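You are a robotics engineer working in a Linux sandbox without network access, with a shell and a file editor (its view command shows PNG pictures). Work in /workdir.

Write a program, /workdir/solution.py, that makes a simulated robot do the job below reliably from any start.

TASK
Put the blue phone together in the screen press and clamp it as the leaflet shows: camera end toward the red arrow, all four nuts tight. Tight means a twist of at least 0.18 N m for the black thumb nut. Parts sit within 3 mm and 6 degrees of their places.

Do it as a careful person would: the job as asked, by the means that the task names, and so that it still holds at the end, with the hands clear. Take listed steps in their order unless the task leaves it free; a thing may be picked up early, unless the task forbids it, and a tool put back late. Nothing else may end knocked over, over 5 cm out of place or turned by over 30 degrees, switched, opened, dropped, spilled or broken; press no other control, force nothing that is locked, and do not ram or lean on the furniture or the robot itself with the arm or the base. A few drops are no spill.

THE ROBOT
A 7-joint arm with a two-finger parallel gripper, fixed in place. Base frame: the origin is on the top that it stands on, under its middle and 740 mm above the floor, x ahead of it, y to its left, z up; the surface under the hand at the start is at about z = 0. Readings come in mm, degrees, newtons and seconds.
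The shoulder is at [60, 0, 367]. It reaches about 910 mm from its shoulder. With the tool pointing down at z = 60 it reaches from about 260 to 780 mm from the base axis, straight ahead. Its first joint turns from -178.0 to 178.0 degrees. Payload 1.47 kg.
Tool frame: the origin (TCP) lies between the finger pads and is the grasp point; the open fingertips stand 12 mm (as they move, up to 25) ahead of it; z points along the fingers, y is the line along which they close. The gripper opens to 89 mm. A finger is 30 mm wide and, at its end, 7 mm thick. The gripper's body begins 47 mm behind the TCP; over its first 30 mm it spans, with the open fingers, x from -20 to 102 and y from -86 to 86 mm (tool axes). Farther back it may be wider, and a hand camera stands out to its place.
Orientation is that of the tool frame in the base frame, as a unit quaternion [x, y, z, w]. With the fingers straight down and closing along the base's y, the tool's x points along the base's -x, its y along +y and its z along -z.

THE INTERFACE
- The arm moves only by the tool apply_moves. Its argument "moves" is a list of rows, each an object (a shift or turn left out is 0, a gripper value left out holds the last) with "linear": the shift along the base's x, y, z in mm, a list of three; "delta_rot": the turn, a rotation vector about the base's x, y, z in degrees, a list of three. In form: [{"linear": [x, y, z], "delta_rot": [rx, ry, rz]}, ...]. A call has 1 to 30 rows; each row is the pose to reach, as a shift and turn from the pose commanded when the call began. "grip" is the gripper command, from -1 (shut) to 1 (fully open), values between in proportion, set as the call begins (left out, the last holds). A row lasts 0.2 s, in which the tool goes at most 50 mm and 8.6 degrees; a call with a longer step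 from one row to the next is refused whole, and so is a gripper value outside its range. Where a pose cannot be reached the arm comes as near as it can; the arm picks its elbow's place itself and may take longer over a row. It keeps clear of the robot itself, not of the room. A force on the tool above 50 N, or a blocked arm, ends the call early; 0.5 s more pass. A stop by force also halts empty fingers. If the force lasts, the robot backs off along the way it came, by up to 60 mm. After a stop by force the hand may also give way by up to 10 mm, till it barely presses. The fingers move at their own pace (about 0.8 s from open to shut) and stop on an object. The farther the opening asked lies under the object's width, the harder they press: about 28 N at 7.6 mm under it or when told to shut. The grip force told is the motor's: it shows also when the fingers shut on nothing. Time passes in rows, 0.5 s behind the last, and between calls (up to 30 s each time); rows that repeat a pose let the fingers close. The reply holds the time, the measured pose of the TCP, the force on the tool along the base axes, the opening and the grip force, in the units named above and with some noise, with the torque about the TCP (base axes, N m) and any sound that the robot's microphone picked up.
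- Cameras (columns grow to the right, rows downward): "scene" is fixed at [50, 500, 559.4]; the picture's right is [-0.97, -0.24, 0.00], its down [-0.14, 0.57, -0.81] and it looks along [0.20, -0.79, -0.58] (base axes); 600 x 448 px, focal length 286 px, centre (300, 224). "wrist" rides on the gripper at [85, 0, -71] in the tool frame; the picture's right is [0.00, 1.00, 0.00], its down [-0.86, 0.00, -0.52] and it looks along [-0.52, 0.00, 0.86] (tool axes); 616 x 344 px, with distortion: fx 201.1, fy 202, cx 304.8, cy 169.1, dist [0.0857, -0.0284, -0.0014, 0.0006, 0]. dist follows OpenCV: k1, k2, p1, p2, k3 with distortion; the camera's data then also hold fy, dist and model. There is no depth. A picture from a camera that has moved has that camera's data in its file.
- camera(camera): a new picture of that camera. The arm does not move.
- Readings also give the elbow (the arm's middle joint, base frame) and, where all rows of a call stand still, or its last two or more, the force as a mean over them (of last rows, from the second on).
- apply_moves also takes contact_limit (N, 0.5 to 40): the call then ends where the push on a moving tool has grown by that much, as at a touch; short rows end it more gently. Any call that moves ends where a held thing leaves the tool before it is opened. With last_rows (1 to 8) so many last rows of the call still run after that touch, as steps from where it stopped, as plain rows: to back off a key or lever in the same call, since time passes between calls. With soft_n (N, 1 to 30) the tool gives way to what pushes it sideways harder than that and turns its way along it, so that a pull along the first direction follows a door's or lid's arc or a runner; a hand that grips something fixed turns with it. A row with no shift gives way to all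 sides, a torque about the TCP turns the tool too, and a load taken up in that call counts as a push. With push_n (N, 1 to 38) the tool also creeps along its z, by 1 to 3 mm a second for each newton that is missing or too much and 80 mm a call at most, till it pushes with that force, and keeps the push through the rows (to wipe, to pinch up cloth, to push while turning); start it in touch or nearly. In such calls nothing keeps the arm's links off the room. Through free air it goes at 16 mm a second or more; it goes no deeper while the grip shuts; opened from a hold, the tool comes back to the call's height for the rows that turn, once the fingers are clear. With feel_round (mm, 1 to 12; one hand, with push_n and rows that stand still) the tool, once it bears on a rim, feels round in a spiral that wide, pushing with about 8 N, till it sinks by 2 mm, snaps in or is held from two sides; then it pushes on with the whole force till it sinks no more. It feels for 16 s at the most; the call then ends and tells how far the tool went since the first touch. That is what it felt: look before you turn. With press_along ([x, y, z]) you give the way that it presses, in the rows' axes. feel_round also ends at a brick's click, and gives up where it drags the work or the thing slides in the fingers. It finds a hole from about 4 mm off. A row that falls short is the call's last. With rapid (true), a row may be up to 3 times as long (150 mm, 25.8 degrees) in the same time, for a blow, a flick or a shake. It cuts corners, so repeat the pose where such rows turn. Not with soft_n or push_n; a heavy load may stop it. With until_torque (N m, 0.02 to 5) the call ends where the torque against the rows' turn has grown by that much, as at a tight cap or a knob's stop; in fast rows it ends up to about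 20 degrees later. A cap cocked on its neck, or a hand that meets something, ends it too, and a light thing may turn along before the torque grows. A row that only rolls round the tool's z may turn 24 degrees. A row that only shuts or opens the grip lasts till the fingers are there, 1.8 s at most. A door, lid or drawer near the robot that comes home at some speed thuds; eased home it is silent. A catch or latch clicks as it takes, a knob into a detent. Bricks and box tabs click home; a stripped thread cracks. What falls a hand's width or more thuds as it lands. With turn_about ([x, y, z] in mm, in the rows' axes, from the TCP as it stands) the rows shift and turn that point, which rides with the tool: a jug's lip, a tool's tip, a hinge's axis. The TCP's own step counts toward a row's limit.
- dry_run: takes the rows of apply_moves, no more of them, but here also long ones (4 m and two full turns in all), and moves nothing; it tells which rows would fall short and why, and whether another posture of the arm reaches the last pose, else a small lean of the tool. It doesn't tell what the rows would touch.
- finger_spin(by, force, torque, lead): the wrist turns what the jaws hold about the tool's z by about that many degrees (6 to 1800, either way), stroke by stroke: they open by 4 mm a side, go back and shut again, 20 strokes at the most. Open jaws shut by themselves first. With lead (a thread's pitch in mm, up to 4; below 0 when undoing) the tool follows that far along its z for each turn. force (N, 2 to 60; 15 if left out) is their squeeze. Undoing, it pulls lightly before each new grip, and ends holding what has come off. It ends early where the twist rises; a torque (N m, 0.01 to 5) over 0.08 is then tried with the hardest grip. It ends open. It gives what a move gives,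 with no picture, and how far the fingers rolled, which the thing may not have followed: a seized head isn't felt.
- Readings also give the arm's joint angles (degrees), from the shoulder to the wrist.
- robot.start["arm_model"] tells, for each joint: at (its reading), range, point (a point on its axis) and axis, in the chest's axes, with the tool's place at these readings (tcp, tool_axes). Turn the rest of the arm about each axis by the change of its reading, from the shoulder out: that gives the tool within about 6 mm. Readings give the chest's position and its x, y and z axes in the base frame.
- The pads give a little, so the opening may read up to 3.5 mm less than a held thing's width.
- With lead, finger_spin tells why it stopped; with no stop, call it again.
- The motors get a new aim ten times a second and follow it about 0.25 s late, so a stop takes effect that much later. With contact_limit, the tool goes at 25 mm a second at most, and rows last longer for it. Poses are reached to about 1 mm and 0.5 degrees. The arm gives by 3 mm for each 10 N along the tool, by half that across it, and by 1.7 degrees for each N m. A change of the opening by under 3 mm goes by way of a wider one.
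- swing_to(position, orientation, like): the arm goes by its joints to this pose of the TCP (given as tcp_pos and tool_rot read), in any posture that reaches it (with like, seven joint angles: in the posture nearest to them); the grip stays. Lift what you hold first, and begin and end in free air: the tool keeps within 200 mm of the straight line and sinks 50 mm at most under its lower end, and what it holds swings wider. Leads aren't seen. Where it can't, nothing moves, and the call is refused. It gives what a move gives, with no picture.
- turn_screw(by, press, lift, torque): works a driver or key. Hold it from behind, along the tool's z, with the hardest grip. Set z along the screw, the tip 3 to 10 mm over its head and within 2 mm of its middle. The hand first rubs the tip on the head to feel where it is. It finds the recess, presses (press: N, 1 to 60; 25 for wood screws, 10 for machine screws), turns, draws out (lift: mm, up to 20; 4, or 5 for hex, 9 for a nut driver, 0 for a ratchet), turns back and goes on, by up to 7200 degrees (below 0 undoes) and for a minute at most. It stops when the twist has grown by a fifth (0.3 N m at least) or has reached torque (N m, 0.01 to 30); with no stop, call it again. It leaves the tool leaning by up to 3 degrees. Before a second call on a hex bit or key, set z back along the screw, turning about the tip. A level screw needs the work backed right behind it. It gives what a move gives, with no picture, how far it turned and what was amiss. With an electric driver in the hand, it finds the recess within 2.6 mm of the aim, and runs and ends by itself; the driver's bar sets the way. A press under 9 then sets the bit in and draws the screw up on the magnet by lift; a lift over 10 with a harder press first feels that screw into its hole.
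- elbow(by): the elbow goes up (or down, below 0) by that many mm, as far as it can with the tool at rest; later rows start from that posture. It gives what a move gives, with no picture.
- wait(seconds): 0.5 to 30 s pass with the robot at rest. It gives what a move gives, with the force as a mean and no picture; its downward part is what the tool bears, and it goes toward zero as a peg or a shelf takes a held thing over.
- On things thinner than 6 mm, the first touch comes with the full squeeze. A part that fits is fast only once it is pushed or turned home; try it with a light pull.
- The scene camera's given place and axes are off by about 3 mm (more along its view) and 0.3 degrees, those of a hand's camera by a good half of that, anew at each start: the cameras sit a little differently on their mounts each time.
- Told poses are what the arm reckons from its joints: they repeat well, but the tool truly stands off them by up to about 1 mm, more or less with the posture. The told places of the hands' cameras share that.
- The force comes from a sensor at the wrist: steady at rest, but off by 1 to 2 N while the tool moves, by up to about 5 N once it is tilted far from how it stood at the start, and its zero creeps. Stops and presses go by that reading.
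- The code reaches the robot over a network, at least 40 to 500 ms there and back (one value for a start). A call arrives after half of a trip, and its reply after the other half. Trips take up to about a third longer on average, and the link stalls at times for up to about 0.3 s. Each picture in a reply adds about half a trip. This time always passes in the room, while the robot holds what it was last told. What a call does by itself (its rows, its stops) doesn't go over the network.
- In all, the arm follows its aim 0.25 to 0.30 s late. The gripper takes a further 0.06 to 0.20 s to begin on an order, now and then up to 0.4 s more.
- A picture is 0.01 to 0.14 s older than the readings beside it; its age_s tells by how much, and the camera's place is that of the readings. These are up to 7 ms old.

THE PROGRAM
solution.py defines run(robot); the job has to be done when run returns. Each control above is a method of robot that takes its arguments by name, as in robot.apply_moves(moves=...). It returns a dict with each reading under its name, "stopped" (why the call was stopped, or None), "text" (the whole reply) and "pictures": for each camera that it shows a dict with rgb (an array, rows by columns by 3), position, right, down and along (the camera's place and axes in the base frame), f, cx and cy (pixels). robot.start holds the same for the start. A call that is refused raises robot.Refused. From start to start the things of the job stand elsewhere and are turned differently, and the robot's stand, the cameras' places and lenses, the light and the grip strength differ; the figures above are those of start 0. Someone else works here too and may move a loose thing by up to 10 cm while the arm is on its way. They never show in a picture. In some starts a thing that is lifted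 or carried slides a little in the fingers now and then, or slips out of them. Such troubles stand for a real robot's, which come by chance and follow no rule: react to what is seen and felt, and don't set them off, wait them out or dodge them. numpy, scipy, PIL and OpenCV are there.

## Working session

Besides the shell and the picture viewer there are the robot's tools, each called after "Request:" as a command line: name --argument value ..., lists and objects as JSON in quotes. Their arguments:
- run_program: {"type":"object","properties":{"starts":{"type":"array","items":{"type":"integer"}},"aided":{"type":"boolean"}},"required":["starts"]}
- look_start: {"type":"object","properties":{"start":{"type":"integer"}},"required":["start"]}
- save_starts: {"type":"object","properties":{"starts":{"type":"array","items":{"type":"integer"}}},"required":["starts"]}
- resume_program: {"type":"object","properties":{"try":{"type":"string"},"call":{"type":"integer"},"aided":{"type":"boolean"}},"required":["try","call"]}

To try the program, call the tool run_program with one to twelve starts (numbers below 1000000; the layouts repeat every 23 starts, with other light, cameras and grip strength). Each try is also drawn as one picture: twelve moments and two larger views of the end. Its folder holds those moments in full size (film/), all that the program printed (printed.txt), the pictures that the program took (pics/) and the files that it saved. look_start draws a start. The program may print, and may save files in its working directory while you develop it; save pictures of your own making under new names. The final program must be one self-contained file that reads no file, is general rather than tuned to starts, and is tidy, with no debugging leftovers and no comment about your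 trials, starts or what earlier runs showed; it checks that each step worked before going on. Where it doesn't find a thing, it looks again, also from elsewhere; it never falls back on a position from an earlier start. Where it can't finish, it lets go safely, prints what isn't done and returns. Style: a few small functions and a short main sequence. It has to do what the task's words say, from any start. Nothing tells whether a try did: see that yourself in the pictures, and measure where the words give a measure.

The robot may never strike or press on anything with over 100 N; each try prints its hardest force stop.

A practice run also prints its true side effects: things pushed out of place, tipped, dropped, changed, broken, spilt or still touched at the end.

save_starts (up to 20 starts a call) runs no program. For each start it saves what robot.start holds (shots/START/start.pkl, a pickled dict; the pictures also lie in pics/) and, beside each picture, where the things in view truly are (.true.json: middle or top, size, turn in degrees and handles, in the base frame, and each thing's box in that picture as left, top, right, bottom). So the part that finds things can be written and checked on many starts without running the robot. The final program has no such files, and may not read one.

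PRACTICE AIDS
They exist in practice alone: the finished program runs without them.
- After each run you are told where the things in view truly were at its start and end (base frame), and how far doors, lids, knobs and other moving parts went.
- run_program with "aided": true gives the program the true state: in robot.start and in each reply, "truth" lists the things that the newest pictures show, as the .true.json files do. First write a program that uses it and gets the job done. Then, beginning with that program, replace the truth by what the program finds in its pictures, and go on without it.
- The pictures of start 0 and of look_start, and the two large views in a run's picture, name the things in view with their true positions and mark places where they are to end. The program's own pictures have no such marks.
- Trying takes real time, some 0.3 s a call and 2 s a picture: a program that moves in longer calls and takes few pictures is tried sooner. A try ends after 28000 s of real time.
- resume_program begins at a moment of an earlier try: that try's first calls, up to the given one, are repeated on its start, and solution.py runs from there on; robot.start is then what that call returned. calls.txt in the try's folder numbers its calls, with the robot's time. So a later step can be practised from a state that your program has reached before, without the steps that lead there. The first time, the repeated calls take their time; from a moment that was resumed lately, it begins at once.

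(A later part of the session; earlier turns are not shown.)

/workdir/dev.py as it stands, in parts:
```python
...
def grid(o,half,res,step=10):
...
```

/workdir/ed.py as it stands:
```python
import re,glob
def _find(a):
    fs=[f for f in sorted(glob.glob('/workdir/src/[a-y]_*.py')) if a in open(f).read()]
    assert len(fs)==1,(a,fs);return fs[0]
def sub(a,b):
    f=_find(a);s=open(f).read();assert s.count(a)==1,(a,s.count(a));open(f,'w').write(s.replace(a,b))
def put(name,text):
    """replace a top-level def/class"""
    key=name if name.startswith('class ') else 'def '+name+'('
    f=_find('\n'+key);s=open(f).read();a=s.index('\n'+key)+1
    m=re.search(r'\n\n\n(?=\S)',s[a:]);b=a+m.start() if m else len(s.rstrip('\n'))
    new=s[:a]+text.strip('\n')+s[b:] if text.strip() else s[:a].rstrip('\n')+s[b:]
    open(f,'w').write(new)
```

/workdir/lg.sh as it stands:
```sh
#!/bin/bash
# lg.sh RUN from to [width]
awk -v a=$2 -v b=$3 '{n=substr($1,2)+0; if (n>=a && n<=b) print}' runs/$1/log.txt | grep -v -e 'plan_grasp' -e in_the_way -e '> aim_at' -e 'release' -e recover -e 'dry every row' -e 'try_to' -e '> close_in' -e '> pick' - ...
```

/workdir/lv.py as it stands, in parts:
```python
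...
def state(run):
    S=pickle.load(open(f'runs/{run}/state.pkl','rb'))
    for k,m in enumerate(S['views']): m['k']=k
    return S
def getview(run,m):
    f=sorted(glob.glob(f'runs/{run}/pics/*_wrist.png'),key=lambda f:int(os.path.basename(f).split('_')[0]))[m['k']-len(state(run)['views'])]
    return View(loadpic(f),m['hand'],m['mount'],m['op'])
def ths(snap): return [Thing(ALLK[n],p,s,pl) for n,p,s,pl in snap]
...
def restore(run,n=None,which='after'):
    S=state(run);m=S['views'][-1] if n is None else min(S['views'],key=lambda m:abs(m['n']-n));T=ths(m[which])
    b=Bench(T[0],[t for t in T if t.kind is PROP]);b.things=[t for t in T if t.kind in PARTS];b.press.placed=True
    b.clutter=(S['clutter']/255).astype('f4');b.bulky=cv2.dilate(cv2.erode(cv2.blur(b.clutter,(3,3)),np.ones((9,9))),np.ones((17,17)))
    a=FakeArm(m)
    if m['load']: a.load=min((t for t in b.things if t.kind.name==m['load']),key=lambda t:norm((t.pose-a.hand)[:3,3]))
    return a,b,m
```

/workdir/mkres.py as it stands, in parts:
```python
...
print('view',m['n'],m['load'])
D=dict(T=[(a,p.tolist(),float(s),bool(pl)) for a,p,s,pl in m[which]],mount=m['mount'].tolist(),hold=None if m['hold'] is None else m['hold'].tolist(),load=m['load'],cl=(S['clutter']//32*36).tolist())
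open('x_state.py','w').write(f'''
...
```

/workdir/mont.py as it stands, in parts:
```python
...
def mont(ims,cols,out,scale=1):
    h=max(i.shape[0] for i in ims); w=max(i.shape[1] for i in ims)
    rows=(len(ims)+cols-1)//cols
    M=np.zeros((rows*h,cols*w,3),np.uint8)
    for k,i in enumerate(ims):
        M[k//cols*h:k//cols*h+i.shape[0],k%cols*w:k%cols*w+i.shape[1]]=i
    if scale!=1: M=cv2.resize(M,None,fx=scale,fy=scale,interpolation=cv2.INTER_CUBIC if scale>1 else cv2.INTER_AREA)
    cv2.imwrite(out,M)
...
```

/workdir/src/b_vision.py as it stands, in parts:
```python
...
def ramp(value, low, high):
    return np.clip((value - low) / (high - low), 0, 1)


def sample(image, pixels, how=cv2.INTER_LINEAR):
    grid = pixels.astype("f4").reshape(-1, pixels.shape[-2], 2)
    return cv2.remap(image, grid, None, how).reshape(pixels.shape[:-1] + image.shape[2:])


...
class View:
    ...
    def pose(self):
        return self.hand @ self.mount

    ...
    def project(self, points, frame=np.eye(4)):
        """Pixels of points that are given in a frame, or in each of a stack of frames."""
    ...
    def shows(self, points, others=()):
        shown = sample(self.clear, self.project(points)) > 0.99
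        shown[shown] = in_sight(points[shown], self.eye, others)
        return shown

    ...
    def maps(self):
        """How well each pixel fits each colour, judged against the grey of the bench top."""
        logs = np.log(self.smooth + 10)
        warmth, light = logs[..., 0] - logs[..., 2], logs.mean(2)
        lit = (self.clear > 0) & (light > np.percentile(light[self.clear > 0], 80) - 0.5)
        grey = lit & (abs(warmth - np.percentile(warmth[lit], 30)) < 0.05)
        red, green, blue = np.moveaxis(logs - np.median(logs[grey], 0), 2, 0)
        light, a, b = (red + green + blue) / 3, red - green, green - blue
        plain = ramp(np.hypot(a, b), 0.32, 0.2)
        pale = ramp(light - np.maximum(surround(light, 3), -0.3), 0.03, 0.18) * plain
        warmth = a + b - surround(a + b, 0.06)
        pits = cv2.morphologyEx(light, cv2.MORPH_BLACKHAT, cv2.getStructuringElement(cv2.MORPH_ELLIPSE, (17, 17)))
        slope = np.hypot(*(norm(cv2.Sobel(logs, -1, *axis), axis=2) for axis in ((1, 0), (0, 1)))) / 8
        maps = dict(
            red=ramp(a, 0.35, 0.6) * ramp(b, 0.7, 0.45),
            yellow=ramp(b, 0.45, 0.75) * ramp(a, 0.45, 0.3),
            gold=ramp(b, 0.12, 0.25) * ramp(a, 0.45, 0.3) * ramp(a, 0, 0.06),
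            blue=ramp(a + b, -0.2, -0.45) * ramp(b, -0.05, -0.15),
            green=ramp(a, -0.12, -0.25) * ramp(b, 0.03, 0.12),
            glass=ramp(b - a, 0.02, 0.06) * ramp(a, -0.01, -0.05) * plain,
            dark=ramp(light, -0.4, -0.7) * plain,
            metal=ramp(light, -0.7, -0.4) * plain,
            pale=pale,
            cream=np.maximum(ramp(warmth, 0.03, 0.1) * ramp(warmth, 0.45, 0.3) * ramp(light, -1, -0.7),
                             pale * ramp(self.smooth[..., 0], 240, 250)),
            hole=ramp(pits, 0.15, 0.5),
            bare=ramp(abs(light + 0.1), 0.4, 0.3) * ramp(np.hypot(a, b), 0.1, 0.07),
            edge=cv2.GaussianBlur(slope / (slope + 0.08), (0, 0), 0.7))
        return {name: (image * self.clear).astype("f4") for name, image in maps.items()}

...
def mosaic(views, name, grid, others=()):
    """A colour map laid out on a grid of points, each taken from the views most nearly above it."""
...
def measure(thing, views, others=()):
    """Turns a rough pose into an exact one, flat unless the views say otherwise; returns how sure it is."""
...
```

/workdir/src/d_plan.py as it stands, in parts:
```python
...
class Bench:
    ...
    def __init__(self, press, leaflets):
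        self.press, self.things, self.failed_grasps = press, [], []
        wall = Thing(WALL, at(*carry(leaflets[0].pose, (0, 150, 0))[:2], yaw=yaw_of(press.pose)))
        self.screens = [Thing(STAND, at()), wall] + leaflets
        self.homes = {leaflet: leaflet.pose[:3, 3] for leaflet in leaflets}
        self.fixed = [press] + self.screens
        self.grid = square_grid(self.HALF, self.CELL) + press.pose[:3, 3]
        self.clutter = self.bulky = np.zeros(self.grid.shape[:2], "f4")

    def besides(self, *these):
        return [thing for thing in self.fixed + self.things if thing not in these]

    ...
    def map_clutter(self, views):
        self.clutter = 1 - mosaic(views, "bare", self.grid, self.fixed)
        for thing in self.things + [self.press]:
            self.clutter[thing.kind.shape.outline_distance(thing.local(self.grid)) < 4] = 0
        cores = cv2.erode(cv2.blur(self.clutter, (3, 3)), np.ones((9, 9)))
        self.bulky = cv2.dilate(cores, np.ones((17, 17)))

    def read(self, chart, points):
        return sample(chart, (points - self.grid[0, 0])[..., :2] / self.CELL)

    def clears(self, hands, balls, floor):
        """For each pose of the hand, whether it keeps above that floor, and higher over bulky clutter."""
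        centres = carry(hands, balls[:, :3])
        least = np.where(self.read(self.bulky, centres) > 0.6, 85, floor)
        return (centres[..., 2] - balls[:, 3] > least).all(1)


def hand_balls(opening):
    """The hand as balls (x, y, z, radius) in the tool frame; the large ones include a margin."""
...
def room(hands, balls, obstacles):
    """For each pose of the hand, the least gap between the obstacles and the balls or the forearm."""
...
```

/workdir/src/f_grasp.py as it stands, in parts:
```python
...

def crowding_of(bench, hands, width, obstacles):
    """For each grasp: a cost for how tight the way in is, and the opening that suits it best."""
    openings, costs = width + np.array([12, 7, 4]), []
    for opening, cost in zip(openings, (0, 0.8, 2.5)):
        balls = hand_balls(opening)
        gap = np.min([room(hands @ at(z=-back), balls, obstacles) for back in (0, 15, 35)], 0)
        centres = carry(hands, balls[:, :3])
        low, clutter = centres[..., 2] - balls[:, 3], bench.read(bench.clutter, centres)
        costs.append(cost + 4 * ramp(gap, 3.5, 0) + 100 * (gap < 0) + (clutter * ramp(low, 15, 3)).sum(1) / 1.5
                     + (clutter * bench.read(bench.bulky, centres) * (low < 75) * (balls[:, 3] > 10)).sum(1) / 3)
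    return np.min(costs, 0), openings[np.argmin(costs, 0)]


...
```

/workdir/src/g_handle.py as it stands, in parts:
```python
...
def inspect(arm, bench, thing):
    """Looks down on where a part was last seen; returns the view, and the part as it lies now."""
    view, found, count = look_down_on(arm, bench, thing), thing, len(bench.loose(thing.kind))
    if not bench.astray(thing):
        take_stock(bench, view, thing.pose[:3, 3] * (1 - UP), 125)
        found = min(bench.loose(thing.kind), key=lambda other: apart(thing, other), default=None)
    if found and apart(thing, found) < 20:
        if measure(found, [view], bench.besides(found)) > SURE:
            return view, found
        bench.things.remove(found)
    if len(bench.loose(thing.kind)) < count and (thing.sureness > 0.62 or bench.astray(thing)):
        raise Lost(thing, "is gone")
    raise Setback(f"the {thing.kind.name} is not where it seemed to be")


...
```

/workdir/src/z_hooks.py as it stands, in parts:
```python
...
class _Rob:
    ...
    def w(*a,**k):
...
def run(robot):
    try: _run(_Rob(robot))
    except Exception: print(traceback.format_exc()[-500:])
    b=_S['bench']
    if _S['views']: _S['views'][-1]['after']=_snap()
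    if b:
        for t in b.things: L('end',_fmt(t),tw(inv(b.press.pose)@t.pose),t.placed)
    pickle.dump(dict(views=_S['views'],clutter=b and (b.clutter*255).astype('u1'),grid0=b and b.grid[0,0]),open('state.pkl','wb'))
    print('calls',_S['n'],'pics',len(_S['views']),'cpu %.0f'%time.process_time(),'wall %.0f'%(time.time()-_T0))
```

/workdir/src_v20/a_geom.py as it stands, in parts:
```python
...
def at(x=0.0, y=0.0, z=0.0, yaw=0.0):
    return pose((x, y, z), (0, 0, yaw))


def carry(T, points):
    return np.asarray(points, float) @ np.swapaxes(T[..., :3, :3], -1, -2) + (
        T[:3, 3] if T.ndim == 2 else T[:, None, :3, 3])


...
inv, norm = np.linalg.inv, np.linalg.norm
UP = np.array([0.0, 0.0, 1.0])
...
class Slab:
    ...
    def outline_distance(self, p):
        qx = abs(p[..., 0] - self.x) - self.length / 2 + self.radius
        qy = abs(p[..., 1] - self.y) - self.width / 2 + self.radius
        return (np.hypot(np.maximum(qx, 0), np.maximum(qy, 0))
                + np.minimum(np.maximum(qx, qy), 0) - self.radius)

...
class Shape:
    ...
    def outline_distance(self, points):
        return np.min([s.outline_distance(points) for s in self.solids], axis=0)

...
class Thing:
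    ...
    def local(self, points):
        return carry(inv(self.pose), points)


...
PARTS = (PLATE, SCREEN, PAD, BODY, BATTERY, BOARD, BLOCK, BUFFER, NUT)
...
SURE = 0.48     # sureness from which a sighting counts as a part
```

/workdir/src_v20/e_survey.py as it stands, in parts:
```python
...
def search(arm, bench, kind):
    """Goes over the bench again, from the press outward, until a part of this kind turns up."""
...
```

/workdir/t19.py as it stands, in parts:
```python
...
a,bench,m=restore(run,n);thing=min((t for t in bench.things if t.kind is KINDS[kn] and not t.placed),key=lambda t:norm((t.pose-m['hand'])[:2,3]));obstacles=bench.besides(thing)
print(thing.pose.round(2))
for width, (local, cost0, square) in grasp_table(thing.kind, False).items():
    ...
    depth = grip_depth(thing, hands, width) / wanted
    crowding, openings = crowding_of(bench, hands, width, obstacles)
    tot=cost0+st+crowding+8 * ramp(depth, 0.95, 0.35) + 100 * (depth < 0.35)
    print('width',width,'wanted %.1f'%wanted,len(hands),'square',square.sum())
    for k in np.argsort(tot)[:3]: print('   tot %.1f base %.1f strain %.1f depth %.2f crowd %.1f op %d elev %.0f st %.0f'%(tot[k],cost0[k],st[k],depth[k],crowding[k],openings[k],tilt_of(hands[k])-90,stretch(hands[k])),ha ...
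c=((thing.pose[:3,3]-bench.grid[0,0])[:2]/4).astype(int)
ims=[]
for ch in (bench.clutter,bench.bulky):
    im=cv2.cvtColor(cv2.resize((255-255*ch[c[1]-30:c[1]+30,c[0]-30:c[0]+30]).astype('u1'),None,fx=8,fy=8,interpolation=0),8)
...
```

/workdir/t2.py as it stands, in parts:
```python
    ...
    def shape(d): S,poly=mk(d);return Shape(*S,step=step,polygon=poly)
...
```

View /workdir/tmp/a.png

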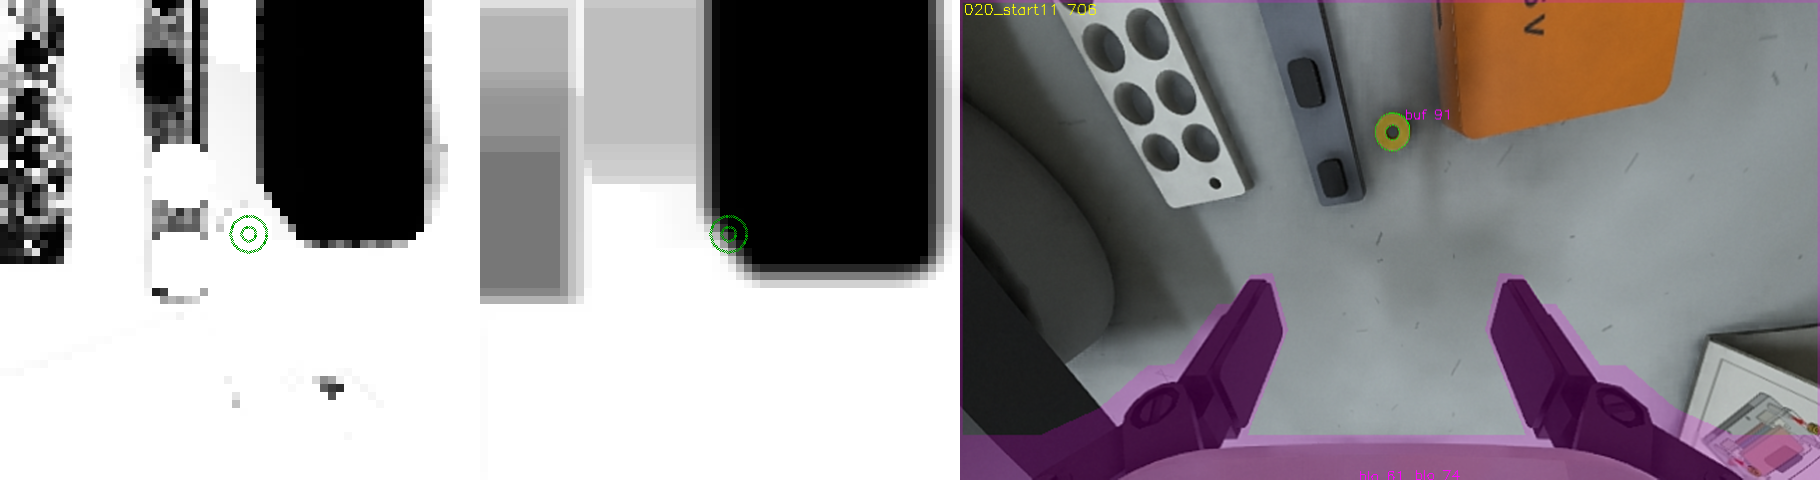

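```bash
cd /workdir && ./lg.sh 020_start11 707 712 170;  ./lg.sh 020_start11 790 866 150 | grep -e '!' -e 'touch' -e 'passed' -e '< close_in'; SC=0.9 C=3 python3 lv.py 020_start11 721 735 746 760 730 755; python3 - <<'E'
from lv import *
seen={}
for run in ('020_start11','020_start0','020_start3','020_start7'):
  for m in state(run)['views']:
    for t in m['truth'] or []:
        if not any(k.name in t['name'] for k in PARTS): seen.setdefault(t['name'],(run,t.get('centre'),t.get('size'),t.get('foot_top_z')))
for k,v in seen.items(): print(k,v)
E
```

```text
[707] mv 3 {'grip': -0.33} 1158.6 [305.6,-45.0,82.4] F [0.8,-1.3,0.0] op 29.6 0.0 j57 19 -109 
[709] mv 13 {} 1162.6 [315.2,18.6,111.4] F [0.6,-1.4,-0.1] op 29.6 0.0 j57 30 -46 
[710] mv 3 {'cl': 6} 1164.1 [315.8,18.0,98.3] F [0.6,-1.3,-0.3] op 29.6 0.0 j57 23 -41 stops so far: 1; row 2: the arm was blocked (arm near the robot's body); the comman
[711] mv 1 {'cl': 10} 1165.4 [315.7,18.0,114.0] F [0.7,-1.5,-0.3] op 29.6 0.1 j57 30 -47 stops so far: 1
[711] ! close_in Setback('something is in the way of the hand')
[793] < close_in {hand=(315.3,9.6,26.1 y90.0 t180.0) width=18 opening=30 direct=True cost=1.53} buffer(315.3,17.6,-0.4 y0.0 t0.0)s0.94
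[794] mv 12 {'cl': 4} 1312.8 [316.1,9.5,46.4] F [0.8,-0.8,1.8] op 30.0 0.4 j57 -31 -65 stops so far: 1; row 8: touch
[795] ! pick Setback('the fingers missed the buffer')
[804] ! close_in Setback('something is in the way of the hand')
[813] < close_in {hand=(308.3,21.8,26.5 y-30.0 t180.0) width=18 opening=30 direct=True cost=2.77} buffer(315.3,17.8,0.0 y0.0 t0.0)s0.92
[814] mv 12 {'cl': 4} 1355.9 [308.5,22.3,44.3] F [1.6,0.0,1.3] op 30.0 0.0 j57 -64 84 stops so far: 2; row 8: touch
[815] ! pick Setback('the fingers missed the buffer')
[825] < close_in {hand=(312.2,20.7,26.5 y135.0 t180.0) width=18 opening=30 direct=True cost=3.01} buffer(315.0,17.9,-0.0 y0.0 t0.0)s0.92
[826] mv 12 {'cl': 4} 1383.8 [312.4,20.7,37.9] F [0.8,-1.3,0.2] op 30.0 0.0 j57 -2 -128 stops so far: 2; row 10: touch
[827] ! pick Setback('the fingers missed the buffer')
[837] < close_in {hand=(317.2,14.1,26.5 y-60.0 t180.0) width=18 opening=25 direct=True cost=2.99} buffer(315.2,17.6,-0.0 y0.0 t0.0)s0.94
[838] mv 11 {'cl': 4} 1410.5 [317.4,13.9,46.4] F [0.7,-1.3,1.6] op 24.3 0.1 j57 -24 80 stops so far: 2; row 7: touch
[839] ! pick Setback('the fingers missed the buffer')
[849] < close_in {hand=(313.0,14.9,26.5 y60.0 t180.0) width=18 opening=30 direct=True cost=3.61} buffer(315.0,18.4,0.0 y0.0 t0.0)s0.94
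[850] mv 11 {'cl': 4} 1436.8 [312.7,15.1,36.7] F [1.3,-1.1,0.9] op 29.6 0.1 j57 1 -57 stops so far: 2; row 10: touch
[851] ! pick Setback('the fingers missed the buffer')
[861] < close_in {hand=(311.1,17.8,26.5 y-0.0 t180.0) width=18 opening=30 direct=True cost=3.79} buffer(315.1,17.8,-0.0 y-0.0 t0.0)s0.92
press leaflet ('020_start7', [664.0, 162.0, 133.0], [420.0, 193.0, 265.0], [0.0, 265.0])
white charging lead ('020_start7', [715.0, -423.0, 2.0], None, None)
white cell spacer ('020_start7', [95.0, 187.0, 6.0], [132.0, 49.0, 11.0], [0.0, 11.0])
black dust cap ('020_start7', [197.0, 199.0, 14.0], [19.0, 12.0, 12.0], [8.0, 20.0])
small white plug ('020_start7', [765.0, -331.0, 4.0], [12.0, 7.0, 40.0], [0.0, 7.0])
orange hood ('020_start7', [202.0, 322.0, 32.0], [144.0, 58.0, 63.0], [0.0, 63.0])
ticketed purple phone ('020_start7', [870.0, -250.0, 25.0], [72.0, 147.0, 9.0], [20.0, 29.0])
```

View /workdir/tmp/a.png

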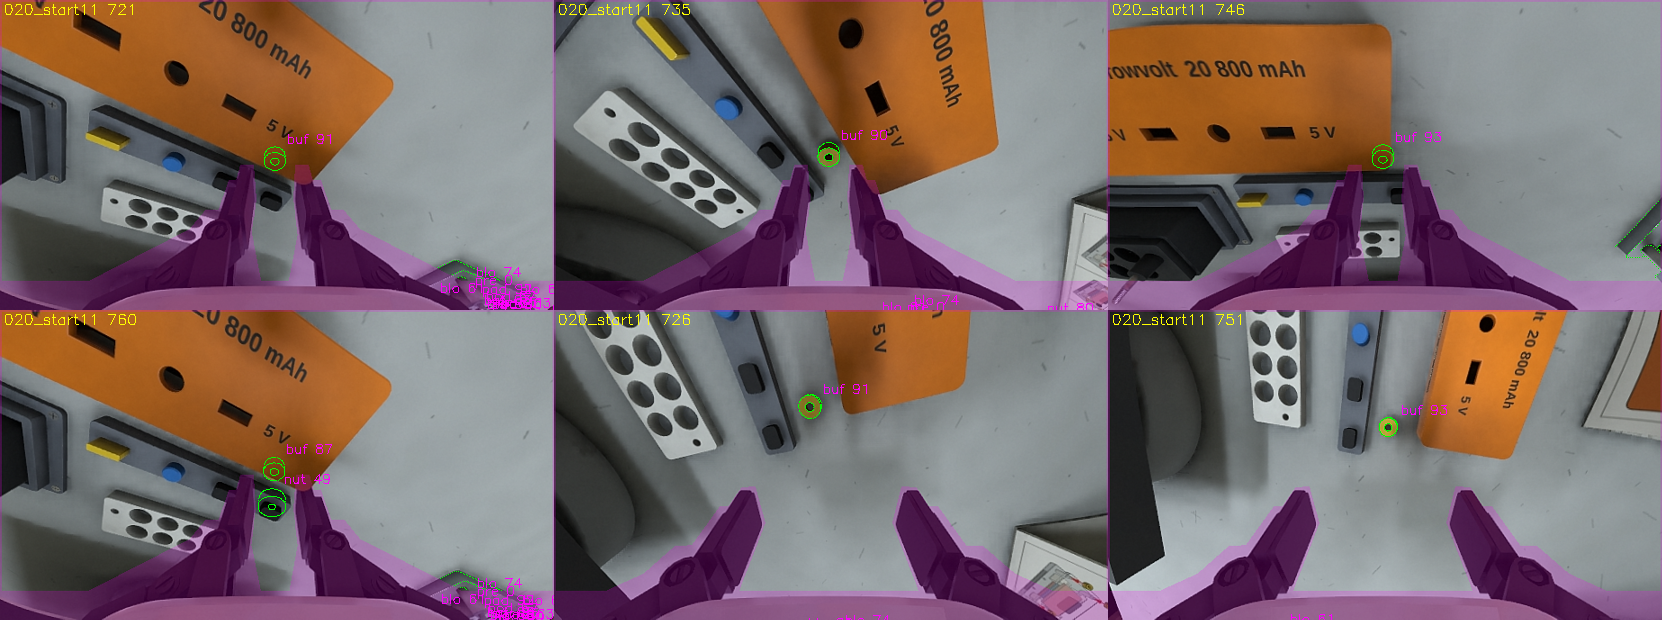

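```bash
cd /workdir && cat >> lv.py <<'E'
def survey_views(run):
    import re
    s=open(f'runs/{run}/log.txt').read();a=int(re.search(r'\[(\d+)\] > survey',s)[1]);b=int(re.search(r'\[(\d+)\] < survey',s)[1])
    return [getview(run,m) for m in state(run)['views'] if a<m['n']<=b],b
E
cat > t20.py <<'E'
from lv import *
vs,n=survey_views('020_start11');P=np.array([285,60,10.]);vs=sorted(vs,key=lambda v:norm((v.eye-P)[:2]));ims=[]
for v in [v for v in vs if v.shows(P[None])[0]][:4]:
    u=v.project(P);logs=np.log(v.smooth+10);w=logs[...,0]-logs[...,2];w=w-np.median(w[v.maps['bare']>.9])
    for im in (v.rgb[:,:,::-1],v.maps['bare']*255,128+w*1000,v.maps['edge']*500):
        im=im.clip(0,255).astype('u1');im=im if im.ndim==3 else cv2.cvtColor(im,8)
        ims.append(cv2.resize(cv2.getRectSubPix(im,(200,130),tuple(map(float,u))),None,fx=2,fy=2))
mont(ims,4,'tmp/a.png')
E
python3 t20.py
```

```text
(no output)
```

View /workdir/tmp/a.png

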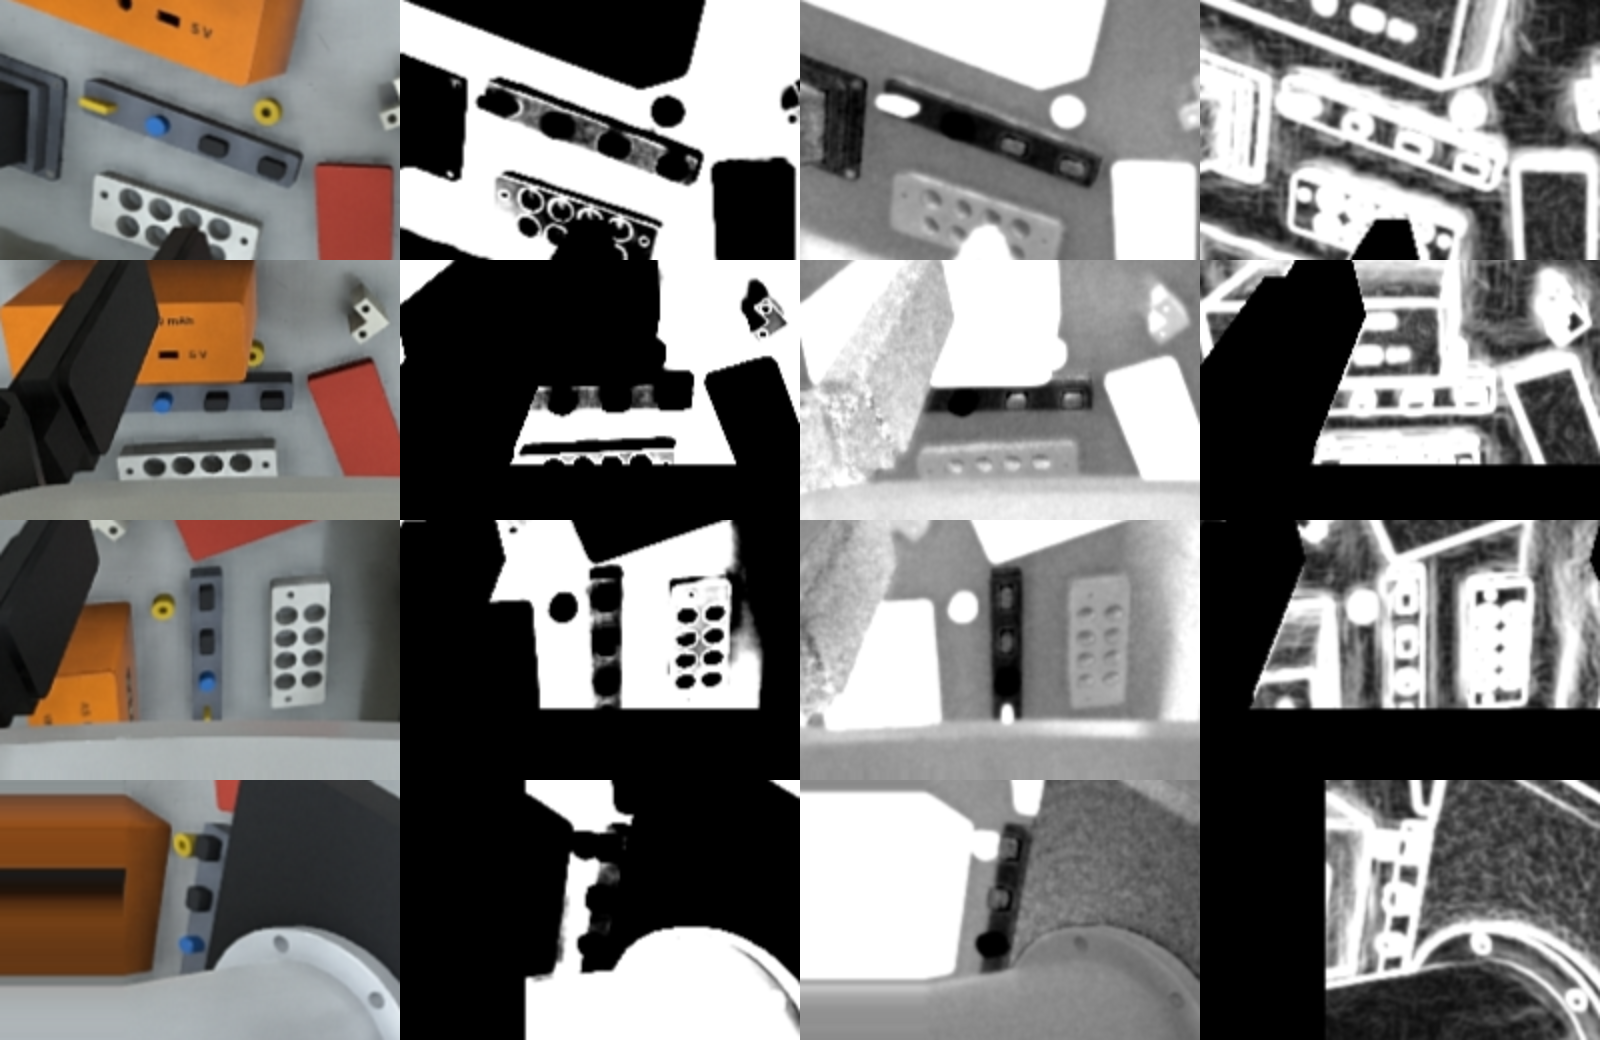

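```bash
cd /workdir && python3 - <<'E'
from ed import *
sub('''            bare=ramp(abs(light + 0.1), 0.4, 0.3) * ramp(np.hypot(a, b), 0.1, 0.07),
''','''            bare=np.minimum(bare, cv2.dilate(cv2.erode(bare * (slope < 0.07), np.ones((5, 5))), np.ones((9, 9)))),
''')
sub('''        maps = dict(
''','''        bare = ramp(abs(light + 0.2), 0.5, 0.4) * ramp(np.hypot(a, b), 0.1, 0.07) * ramp(a + b, -0.07, -0.04)
        maps = dict(
''')
E
cat > t20.py <<'E'
from lv import *
ims=[]
for run in sys.argv[1:]:
    vs,n=survey_views(run);a,b,m=restore(run,n);t0=time.time()
    H=np.zeros(b.grid.shape[:2],'f4');solid=np.ones(H.shape,bool)
    for z in (2,7,12,18,25,33,42,52,64):
        pts=b.grid+z*UP
        shown=np.array([v.shows(pts,b.fixed) for v in vs]);bare=np.array([sample(v.maps['bare'],v.project(pts)) for v in vs])
        solid&=(bare*shown).sum(0)<np.minimum(1.3,.5*shown.sum(0)+.01)
        H[solid]=z+3
    print(len(vs),time.time()-t0)
    im=cv2.applyColorMap((H*3.6).astype('u1'),cv2.COLORMAP_JET);im[H==0]=255;im=cv2.resize(im,None,fx=3,fy=3,interpolation=0)
    for t in b.things+[b.press]:
        for p in carry(t.pose,t.kind.shape.rim): cv2.circle(im,tuple((((p-b.grid[0,0])[:2]/4+.5)*3).astype(int).tolist()),0,(0,0,0))
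    ims.append(im[::-1][60:-60,60:-60])
mont(ims,2,'tmp/a.png')
E
python3 t20.py 020_start11 020_start3
```

```text
23 2.8347866535186768
21 2.3269917964935303
```

View /workdir/tmp/a.png

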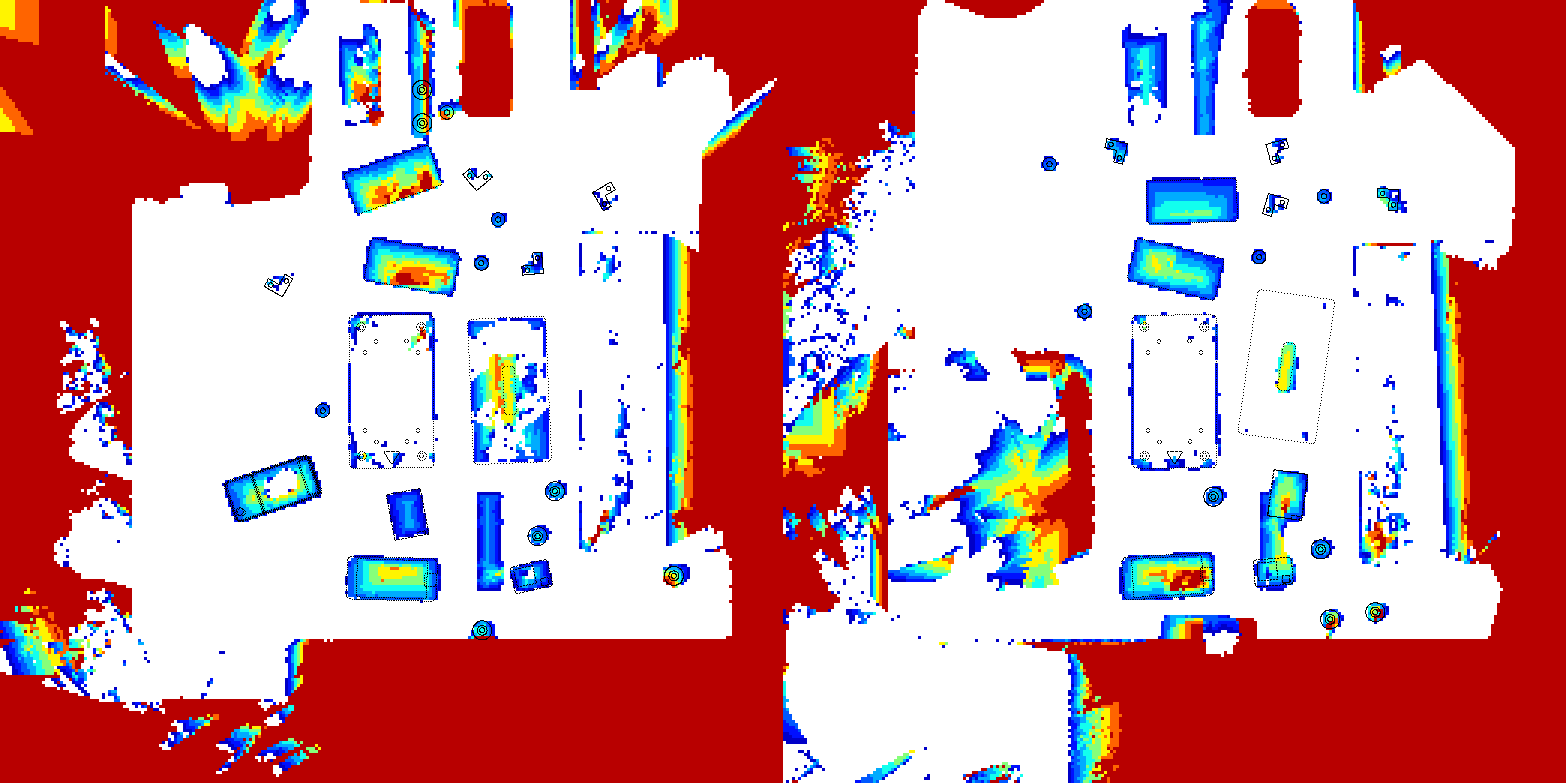

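```bash
cd /workdir && python3 - <<'E'
from ed import *
sub("ramp(abs(light + 0.2), 0.5, 0.4)","ramp(abs(light + 0.1), 0.4, 0.3)")
sub('''        self.clutter = self.bulky = np.zeros(self.grid.shape[:2], "f4")
''','''        self.clutter, self.heights = np.zeros((2, *self.grid.shape[:2]), "f4")
''')
sub('''        self.clutter = 1 - mosaic(views, "bare", self.grid, self.fixed)
        for thing in self.things + [self.press]:
            self.clutter[thing.kind.shape.outline_distance(thing.local(self.grid)) < 4] = 0
        cores = cv2.erode(cv2.blur(self.clutter, (3, 3)), np.ones((9, 9)))
        self.bulky = cv2.dilate(cores, np.ones((17, 17)))
''','''        """Notes where the bench is not bare, and up to what height no view saw past what is there."""
        self.clutter, solid = 1 - mosaic(views, "bare", self.grid, self.fixed), True
        for z in (2, 7, 12, 18, 25, 33, 42, 52, 64):
            points = self.grid + z * UP
            shown = np.array([view.shows(points, self.fixed) for view in views])
            bare = np.array([sample(view.maps["bare"], view.project(points)) for view in views])
            solid &= (bare * shown).sum(0) <= np.minimum(1.3, shown.sum(0) / 2)
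            self.heights[solid] = z + 3
        for thing in [self.press] + [thing for thing in self.things if thing.sureness > 0.62]:
            self.unmap(thing)

    def unmap(self, thing):
        covered = thing.kind.shape.outline_distance(thing.local(self.grid)) < 5
        self.clutter[covered] = self.heights[covered] = 0
''')
sub('''    def clears(self, hands, balls, floor):
        """For each pose of the hand, whether it keeps above that floor, and higher over bulky clutter."""
        centres = carry(hands, balls[:, :3])
        least = np.where(self.read(self.bulky, centres) > 0.6, 85, floor)
        return (centres[..., 2] - balls[:, 3] > least).all(1)
''','''    def tops(self, centres, radii):
        """The greatest height of the clutter under each ball."""
        tops, cells = np.zeros(centres.shape[:2]), (radii / self.CELL).round().astype(int)
        for n in set(cells):
            widened = cv2.dilate(self.heights, cv2.getStructuringElement(cv2.MORPH_ELLIPSE, (2 * n + 1,) * 2))
            tops[:, cells == n] = self.read(widened, centres[:, cells == n])
        return tops

    def clears(self, hands, balls, floor):
        """For each pose of the hand, whether it keeps above that floor and well above the clutter."""
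        centres = carry(hands, balls[:, :3])
        least = np.maximum(floor, self.read(cv2.dilate(self.heights, np.ones((9, 9))), centres) + 15)
        return (centres[..., 2] - balls[:, 3] > least).all(1)
''')
put('crowding_of','''
def crowding_of(bench, hands, width, obstacles):
    """For each grasp: a cost for how tight and blind the way in is, and the opening that suits it best."""
    openings, costs = width + np.array([12, 7, 4]), []
    for opening, cost in zip(openings, (0, 0.8, 2.5)):
        balls = hand_balls(opening)
        gap = np.min([room(hands @ at(z=-back), balls, obstacles) for back in (0, 15, 35)], 0)
        costs.append(cost + 4 * ramp(gap, 3.5, 0) + 100 * (gap < 0)
                     + np.minimum(bench.overlap(hands, balls), 10) + ramp(bench.overlap(hands, balls + [0, 0, 0, 4]), 0, 8))
    line_of_sight = np.linspace((10, 0, 8, 4), (50, 0, -52, 4), 6)
    return np.min(costs, 0) + 3 * ramp(bench.overlap(hands, line_of_sight), 0, 10), openings[np.argmin(costs, 0)]
''')
sub('''    def tops(self, centres, radii):
        """The greatest height of the clutter under each ball."""
        tops, cells = np.zeros(centres.shape[:2]), (radii / self.CELL).round().astype(int)
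        for n in set(cells):
            widened = cv2.dilate(self.heights, cv2.getStructuringElement(cv2.MORPH_ELLIPSE, (2 * n + 1,) * 2))
            tops[:, cells == n] = self.read(widened, centres[:, cells == n])
        return tops
''','''    def overlap(self, hands, balls):
        """For each pose of the hand, how deep the balls dip into the clutter."""
        ring = np.array([(0.85 * np.cos(a), 0.85 * np.sin(a), -0.7) for a in np.arange(8) * np.pi / 4])
        points = carry(hands, balls[:, :3])[:, :, None] + balls[:, 3, None, None] * ring
        points = points.reshape(len(hands), -1, 3)
        return (self.read(self.heights, points) - points[..., 2].clip(0)).max(1).clip(0)
''')
sub('''        if measure(found, [view], bench.besides(found)) > SURE:
''','''        if measure(found, [view], bench.besides(found)) > SURE:
            bench.unmap(found)
''')
E
python3 - <<'E'
import re
s=open('/workdir/lv.py').read()
s=s.replace("b.clutter=(S['clutter']/255).astype('f4');b.bulky=cv2.dilate(cv2.erode(cv2.blur(b.clutter,(3,3)),np.ones((9,9))),np.ones((17,17)))",
"""if 'heights' in S: b.clutter=(S['clutter']/255).astype('f4');b.heights=S['heights'].astype('f4')
    else:
        vs,k=survey_views(run);now=b.things;b.things=[t for t in ths([x for x in S['views'] if x['n']<=k][-1]['after']) if t.kind in PARTS];b.map_clutter(vs);b.things=now""")
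open('/workdir/lv.py','w').write(s)
s=open('/workdir/src/z_hooks.py').read()
s=s.replace("grid0=b and","heights=b and b.heights.astype('u1'),grid0=b and")
open('/workdir/src/z_hooks.py','w').write(s)
s=open('/workdir/mkres.py').read()
s=s.replace("cl=(S['clutter']//32*36).tolist())","cl=(restore(run,n)[1].clutter*7).round().astype(int).tolist(),h=restore(run,n)[1].heights.astype(int).tolist())")
s=re.sub(r"b.clutter=\(np.array\(D\['cl'\]\)/252\).*","b.clutter=(np.array(D['cl'])/7).astype('f4');b.heights=np.array(D['h'],'f4')",s)
open('/workdir/mkres.py','w').write(s)
s=open('/workdir/t19.py').read().replace("bench.bulky)","bench.heights/67)").replace("print(thing.pose.round(2))","bench.unmap(thing)").replace("[:3]: print","[:int(os.environ.get('N',3))]: print")
open('/workdir/gr.py','w').write(s)
E
N=8 python3 gr.py 020_start11 706 buffer; python3 gr.py 020_start5 477 board | grep -v 'tot 1[0-9][0-9]'
cat > t20.py <<'E'
from lv import *
ims=[]
for run in sys.argv[1:]:
    vs,n=survey_views(run);a,b,m=restore(run,n)
    im=np.dstack([255-b.clutter*120]*3);im[...,1]-=b.heights*2;im[...,0]-=b.heights*2;im=cv2.resize(im.clip(0,255).astype('u1'),None,fx=2,fy=2,interpolation=0)
    for t in b.things+[b.press]:
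        for p in carry(t.pose,t.kind.shape.rim): cv2.circle(im,tuple((((p-b.grid[0,0])[:2]/4+.5)*2).astype(int).tolist()),0,(0,120,0) if t.sureness>.62 else (255,0,0))
    ims.append(im[::-1][40:-40,40:-40])
mont(ims,3,'tmp/a.png')
E
python3 t20.py 020_start{0,2,3,5,7,11}
```

```text
width 18 wanted 5.5 1500 square 145
   tot 9.0 base 0.8 strain 0.0 depth 0.78 crowd 5.9 op 30 elev 82 st 234 [319.  19.  28.] yaw 15
   tot 9.4 base 1.2 strain 0.0 depth 0.64 crowd 4.0 op 30 elev 78 st 251 [320.  19.  29.] yaw 15
   tot 9.8 base 0.4 strain 0.0 depth 1.00 crowd 9.4 op 30 elev 86 st 217 [317.  19.  27.] yaw 15
   tot 10.3 base 0.0 strain 0.0 depth 1.00 crowd 10.3 op 25 elev 90 st 203 [315.  18.  26.] yaw 15
   tot 11.0 base 0.0 strain 0.0 depth 1.00 crowd 11.0 op 30 elev 90 st 203 [315.  18.  26.] yaw 75
   tot 11.0 base 0.0 strain 0.0 depth 1.00 crowd 11.0 op 30 elev 90 st 203 [315.  18.  26.] yaw -30
   tot 11.0 base 0.0 strain 0.0 depth 1.00 crowd 11.0 op 30 elev 90 st 203 [315.  18.  26.] yaw 120
   tot 11.0 base 0.0 strain 0.0 depth 1.00 crowd 11.0 op 30 elev 90 st 203 [315.  18.  26.] yaw -60
width 24 wanted 1.5 76 square 0
width 26 wanted 1.5 115 square 0
   tot 5.2 base 2.3 strain 0.0 depth 0.73 crowd 0.0 op 38 elev 64 st 631 [ 772. -216.   38.] yaw -31
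   tot 5.6 base 2.7 strain 0.0 depth 0.73 crowd 0.0 op 38 elev 61 st 617 [ 771. -215.   39.] yaw -30
   tot 6.0 base 3.1 strain 0.0 depth 0.73 crowd 0.0 op 38 elev 58 st 605 [ 769. -214.   39.] yaw -28
width 51 wanted 1.5 97 square 0
width 36 wanted 1.5 69 square 0
   tot 12.1 base 7.1 strain 0.2 depth 1.00 crowd 4.8 op 48 elev 58 st 635 [ 774. -222.   32.] yaw -121
   tot 12.1 base 7.1 strain 0.2 depth 1.00 crowd 4.8 op 48 elev 58 st 635 [ 774. -222.   32.] yaw 59
   tot 13.4 base 5.9 strain 0.5 depth 0.73 crowd 4.0 op 48 elev 70 st 638 [ 777. -218.   32.] yaw -123
```

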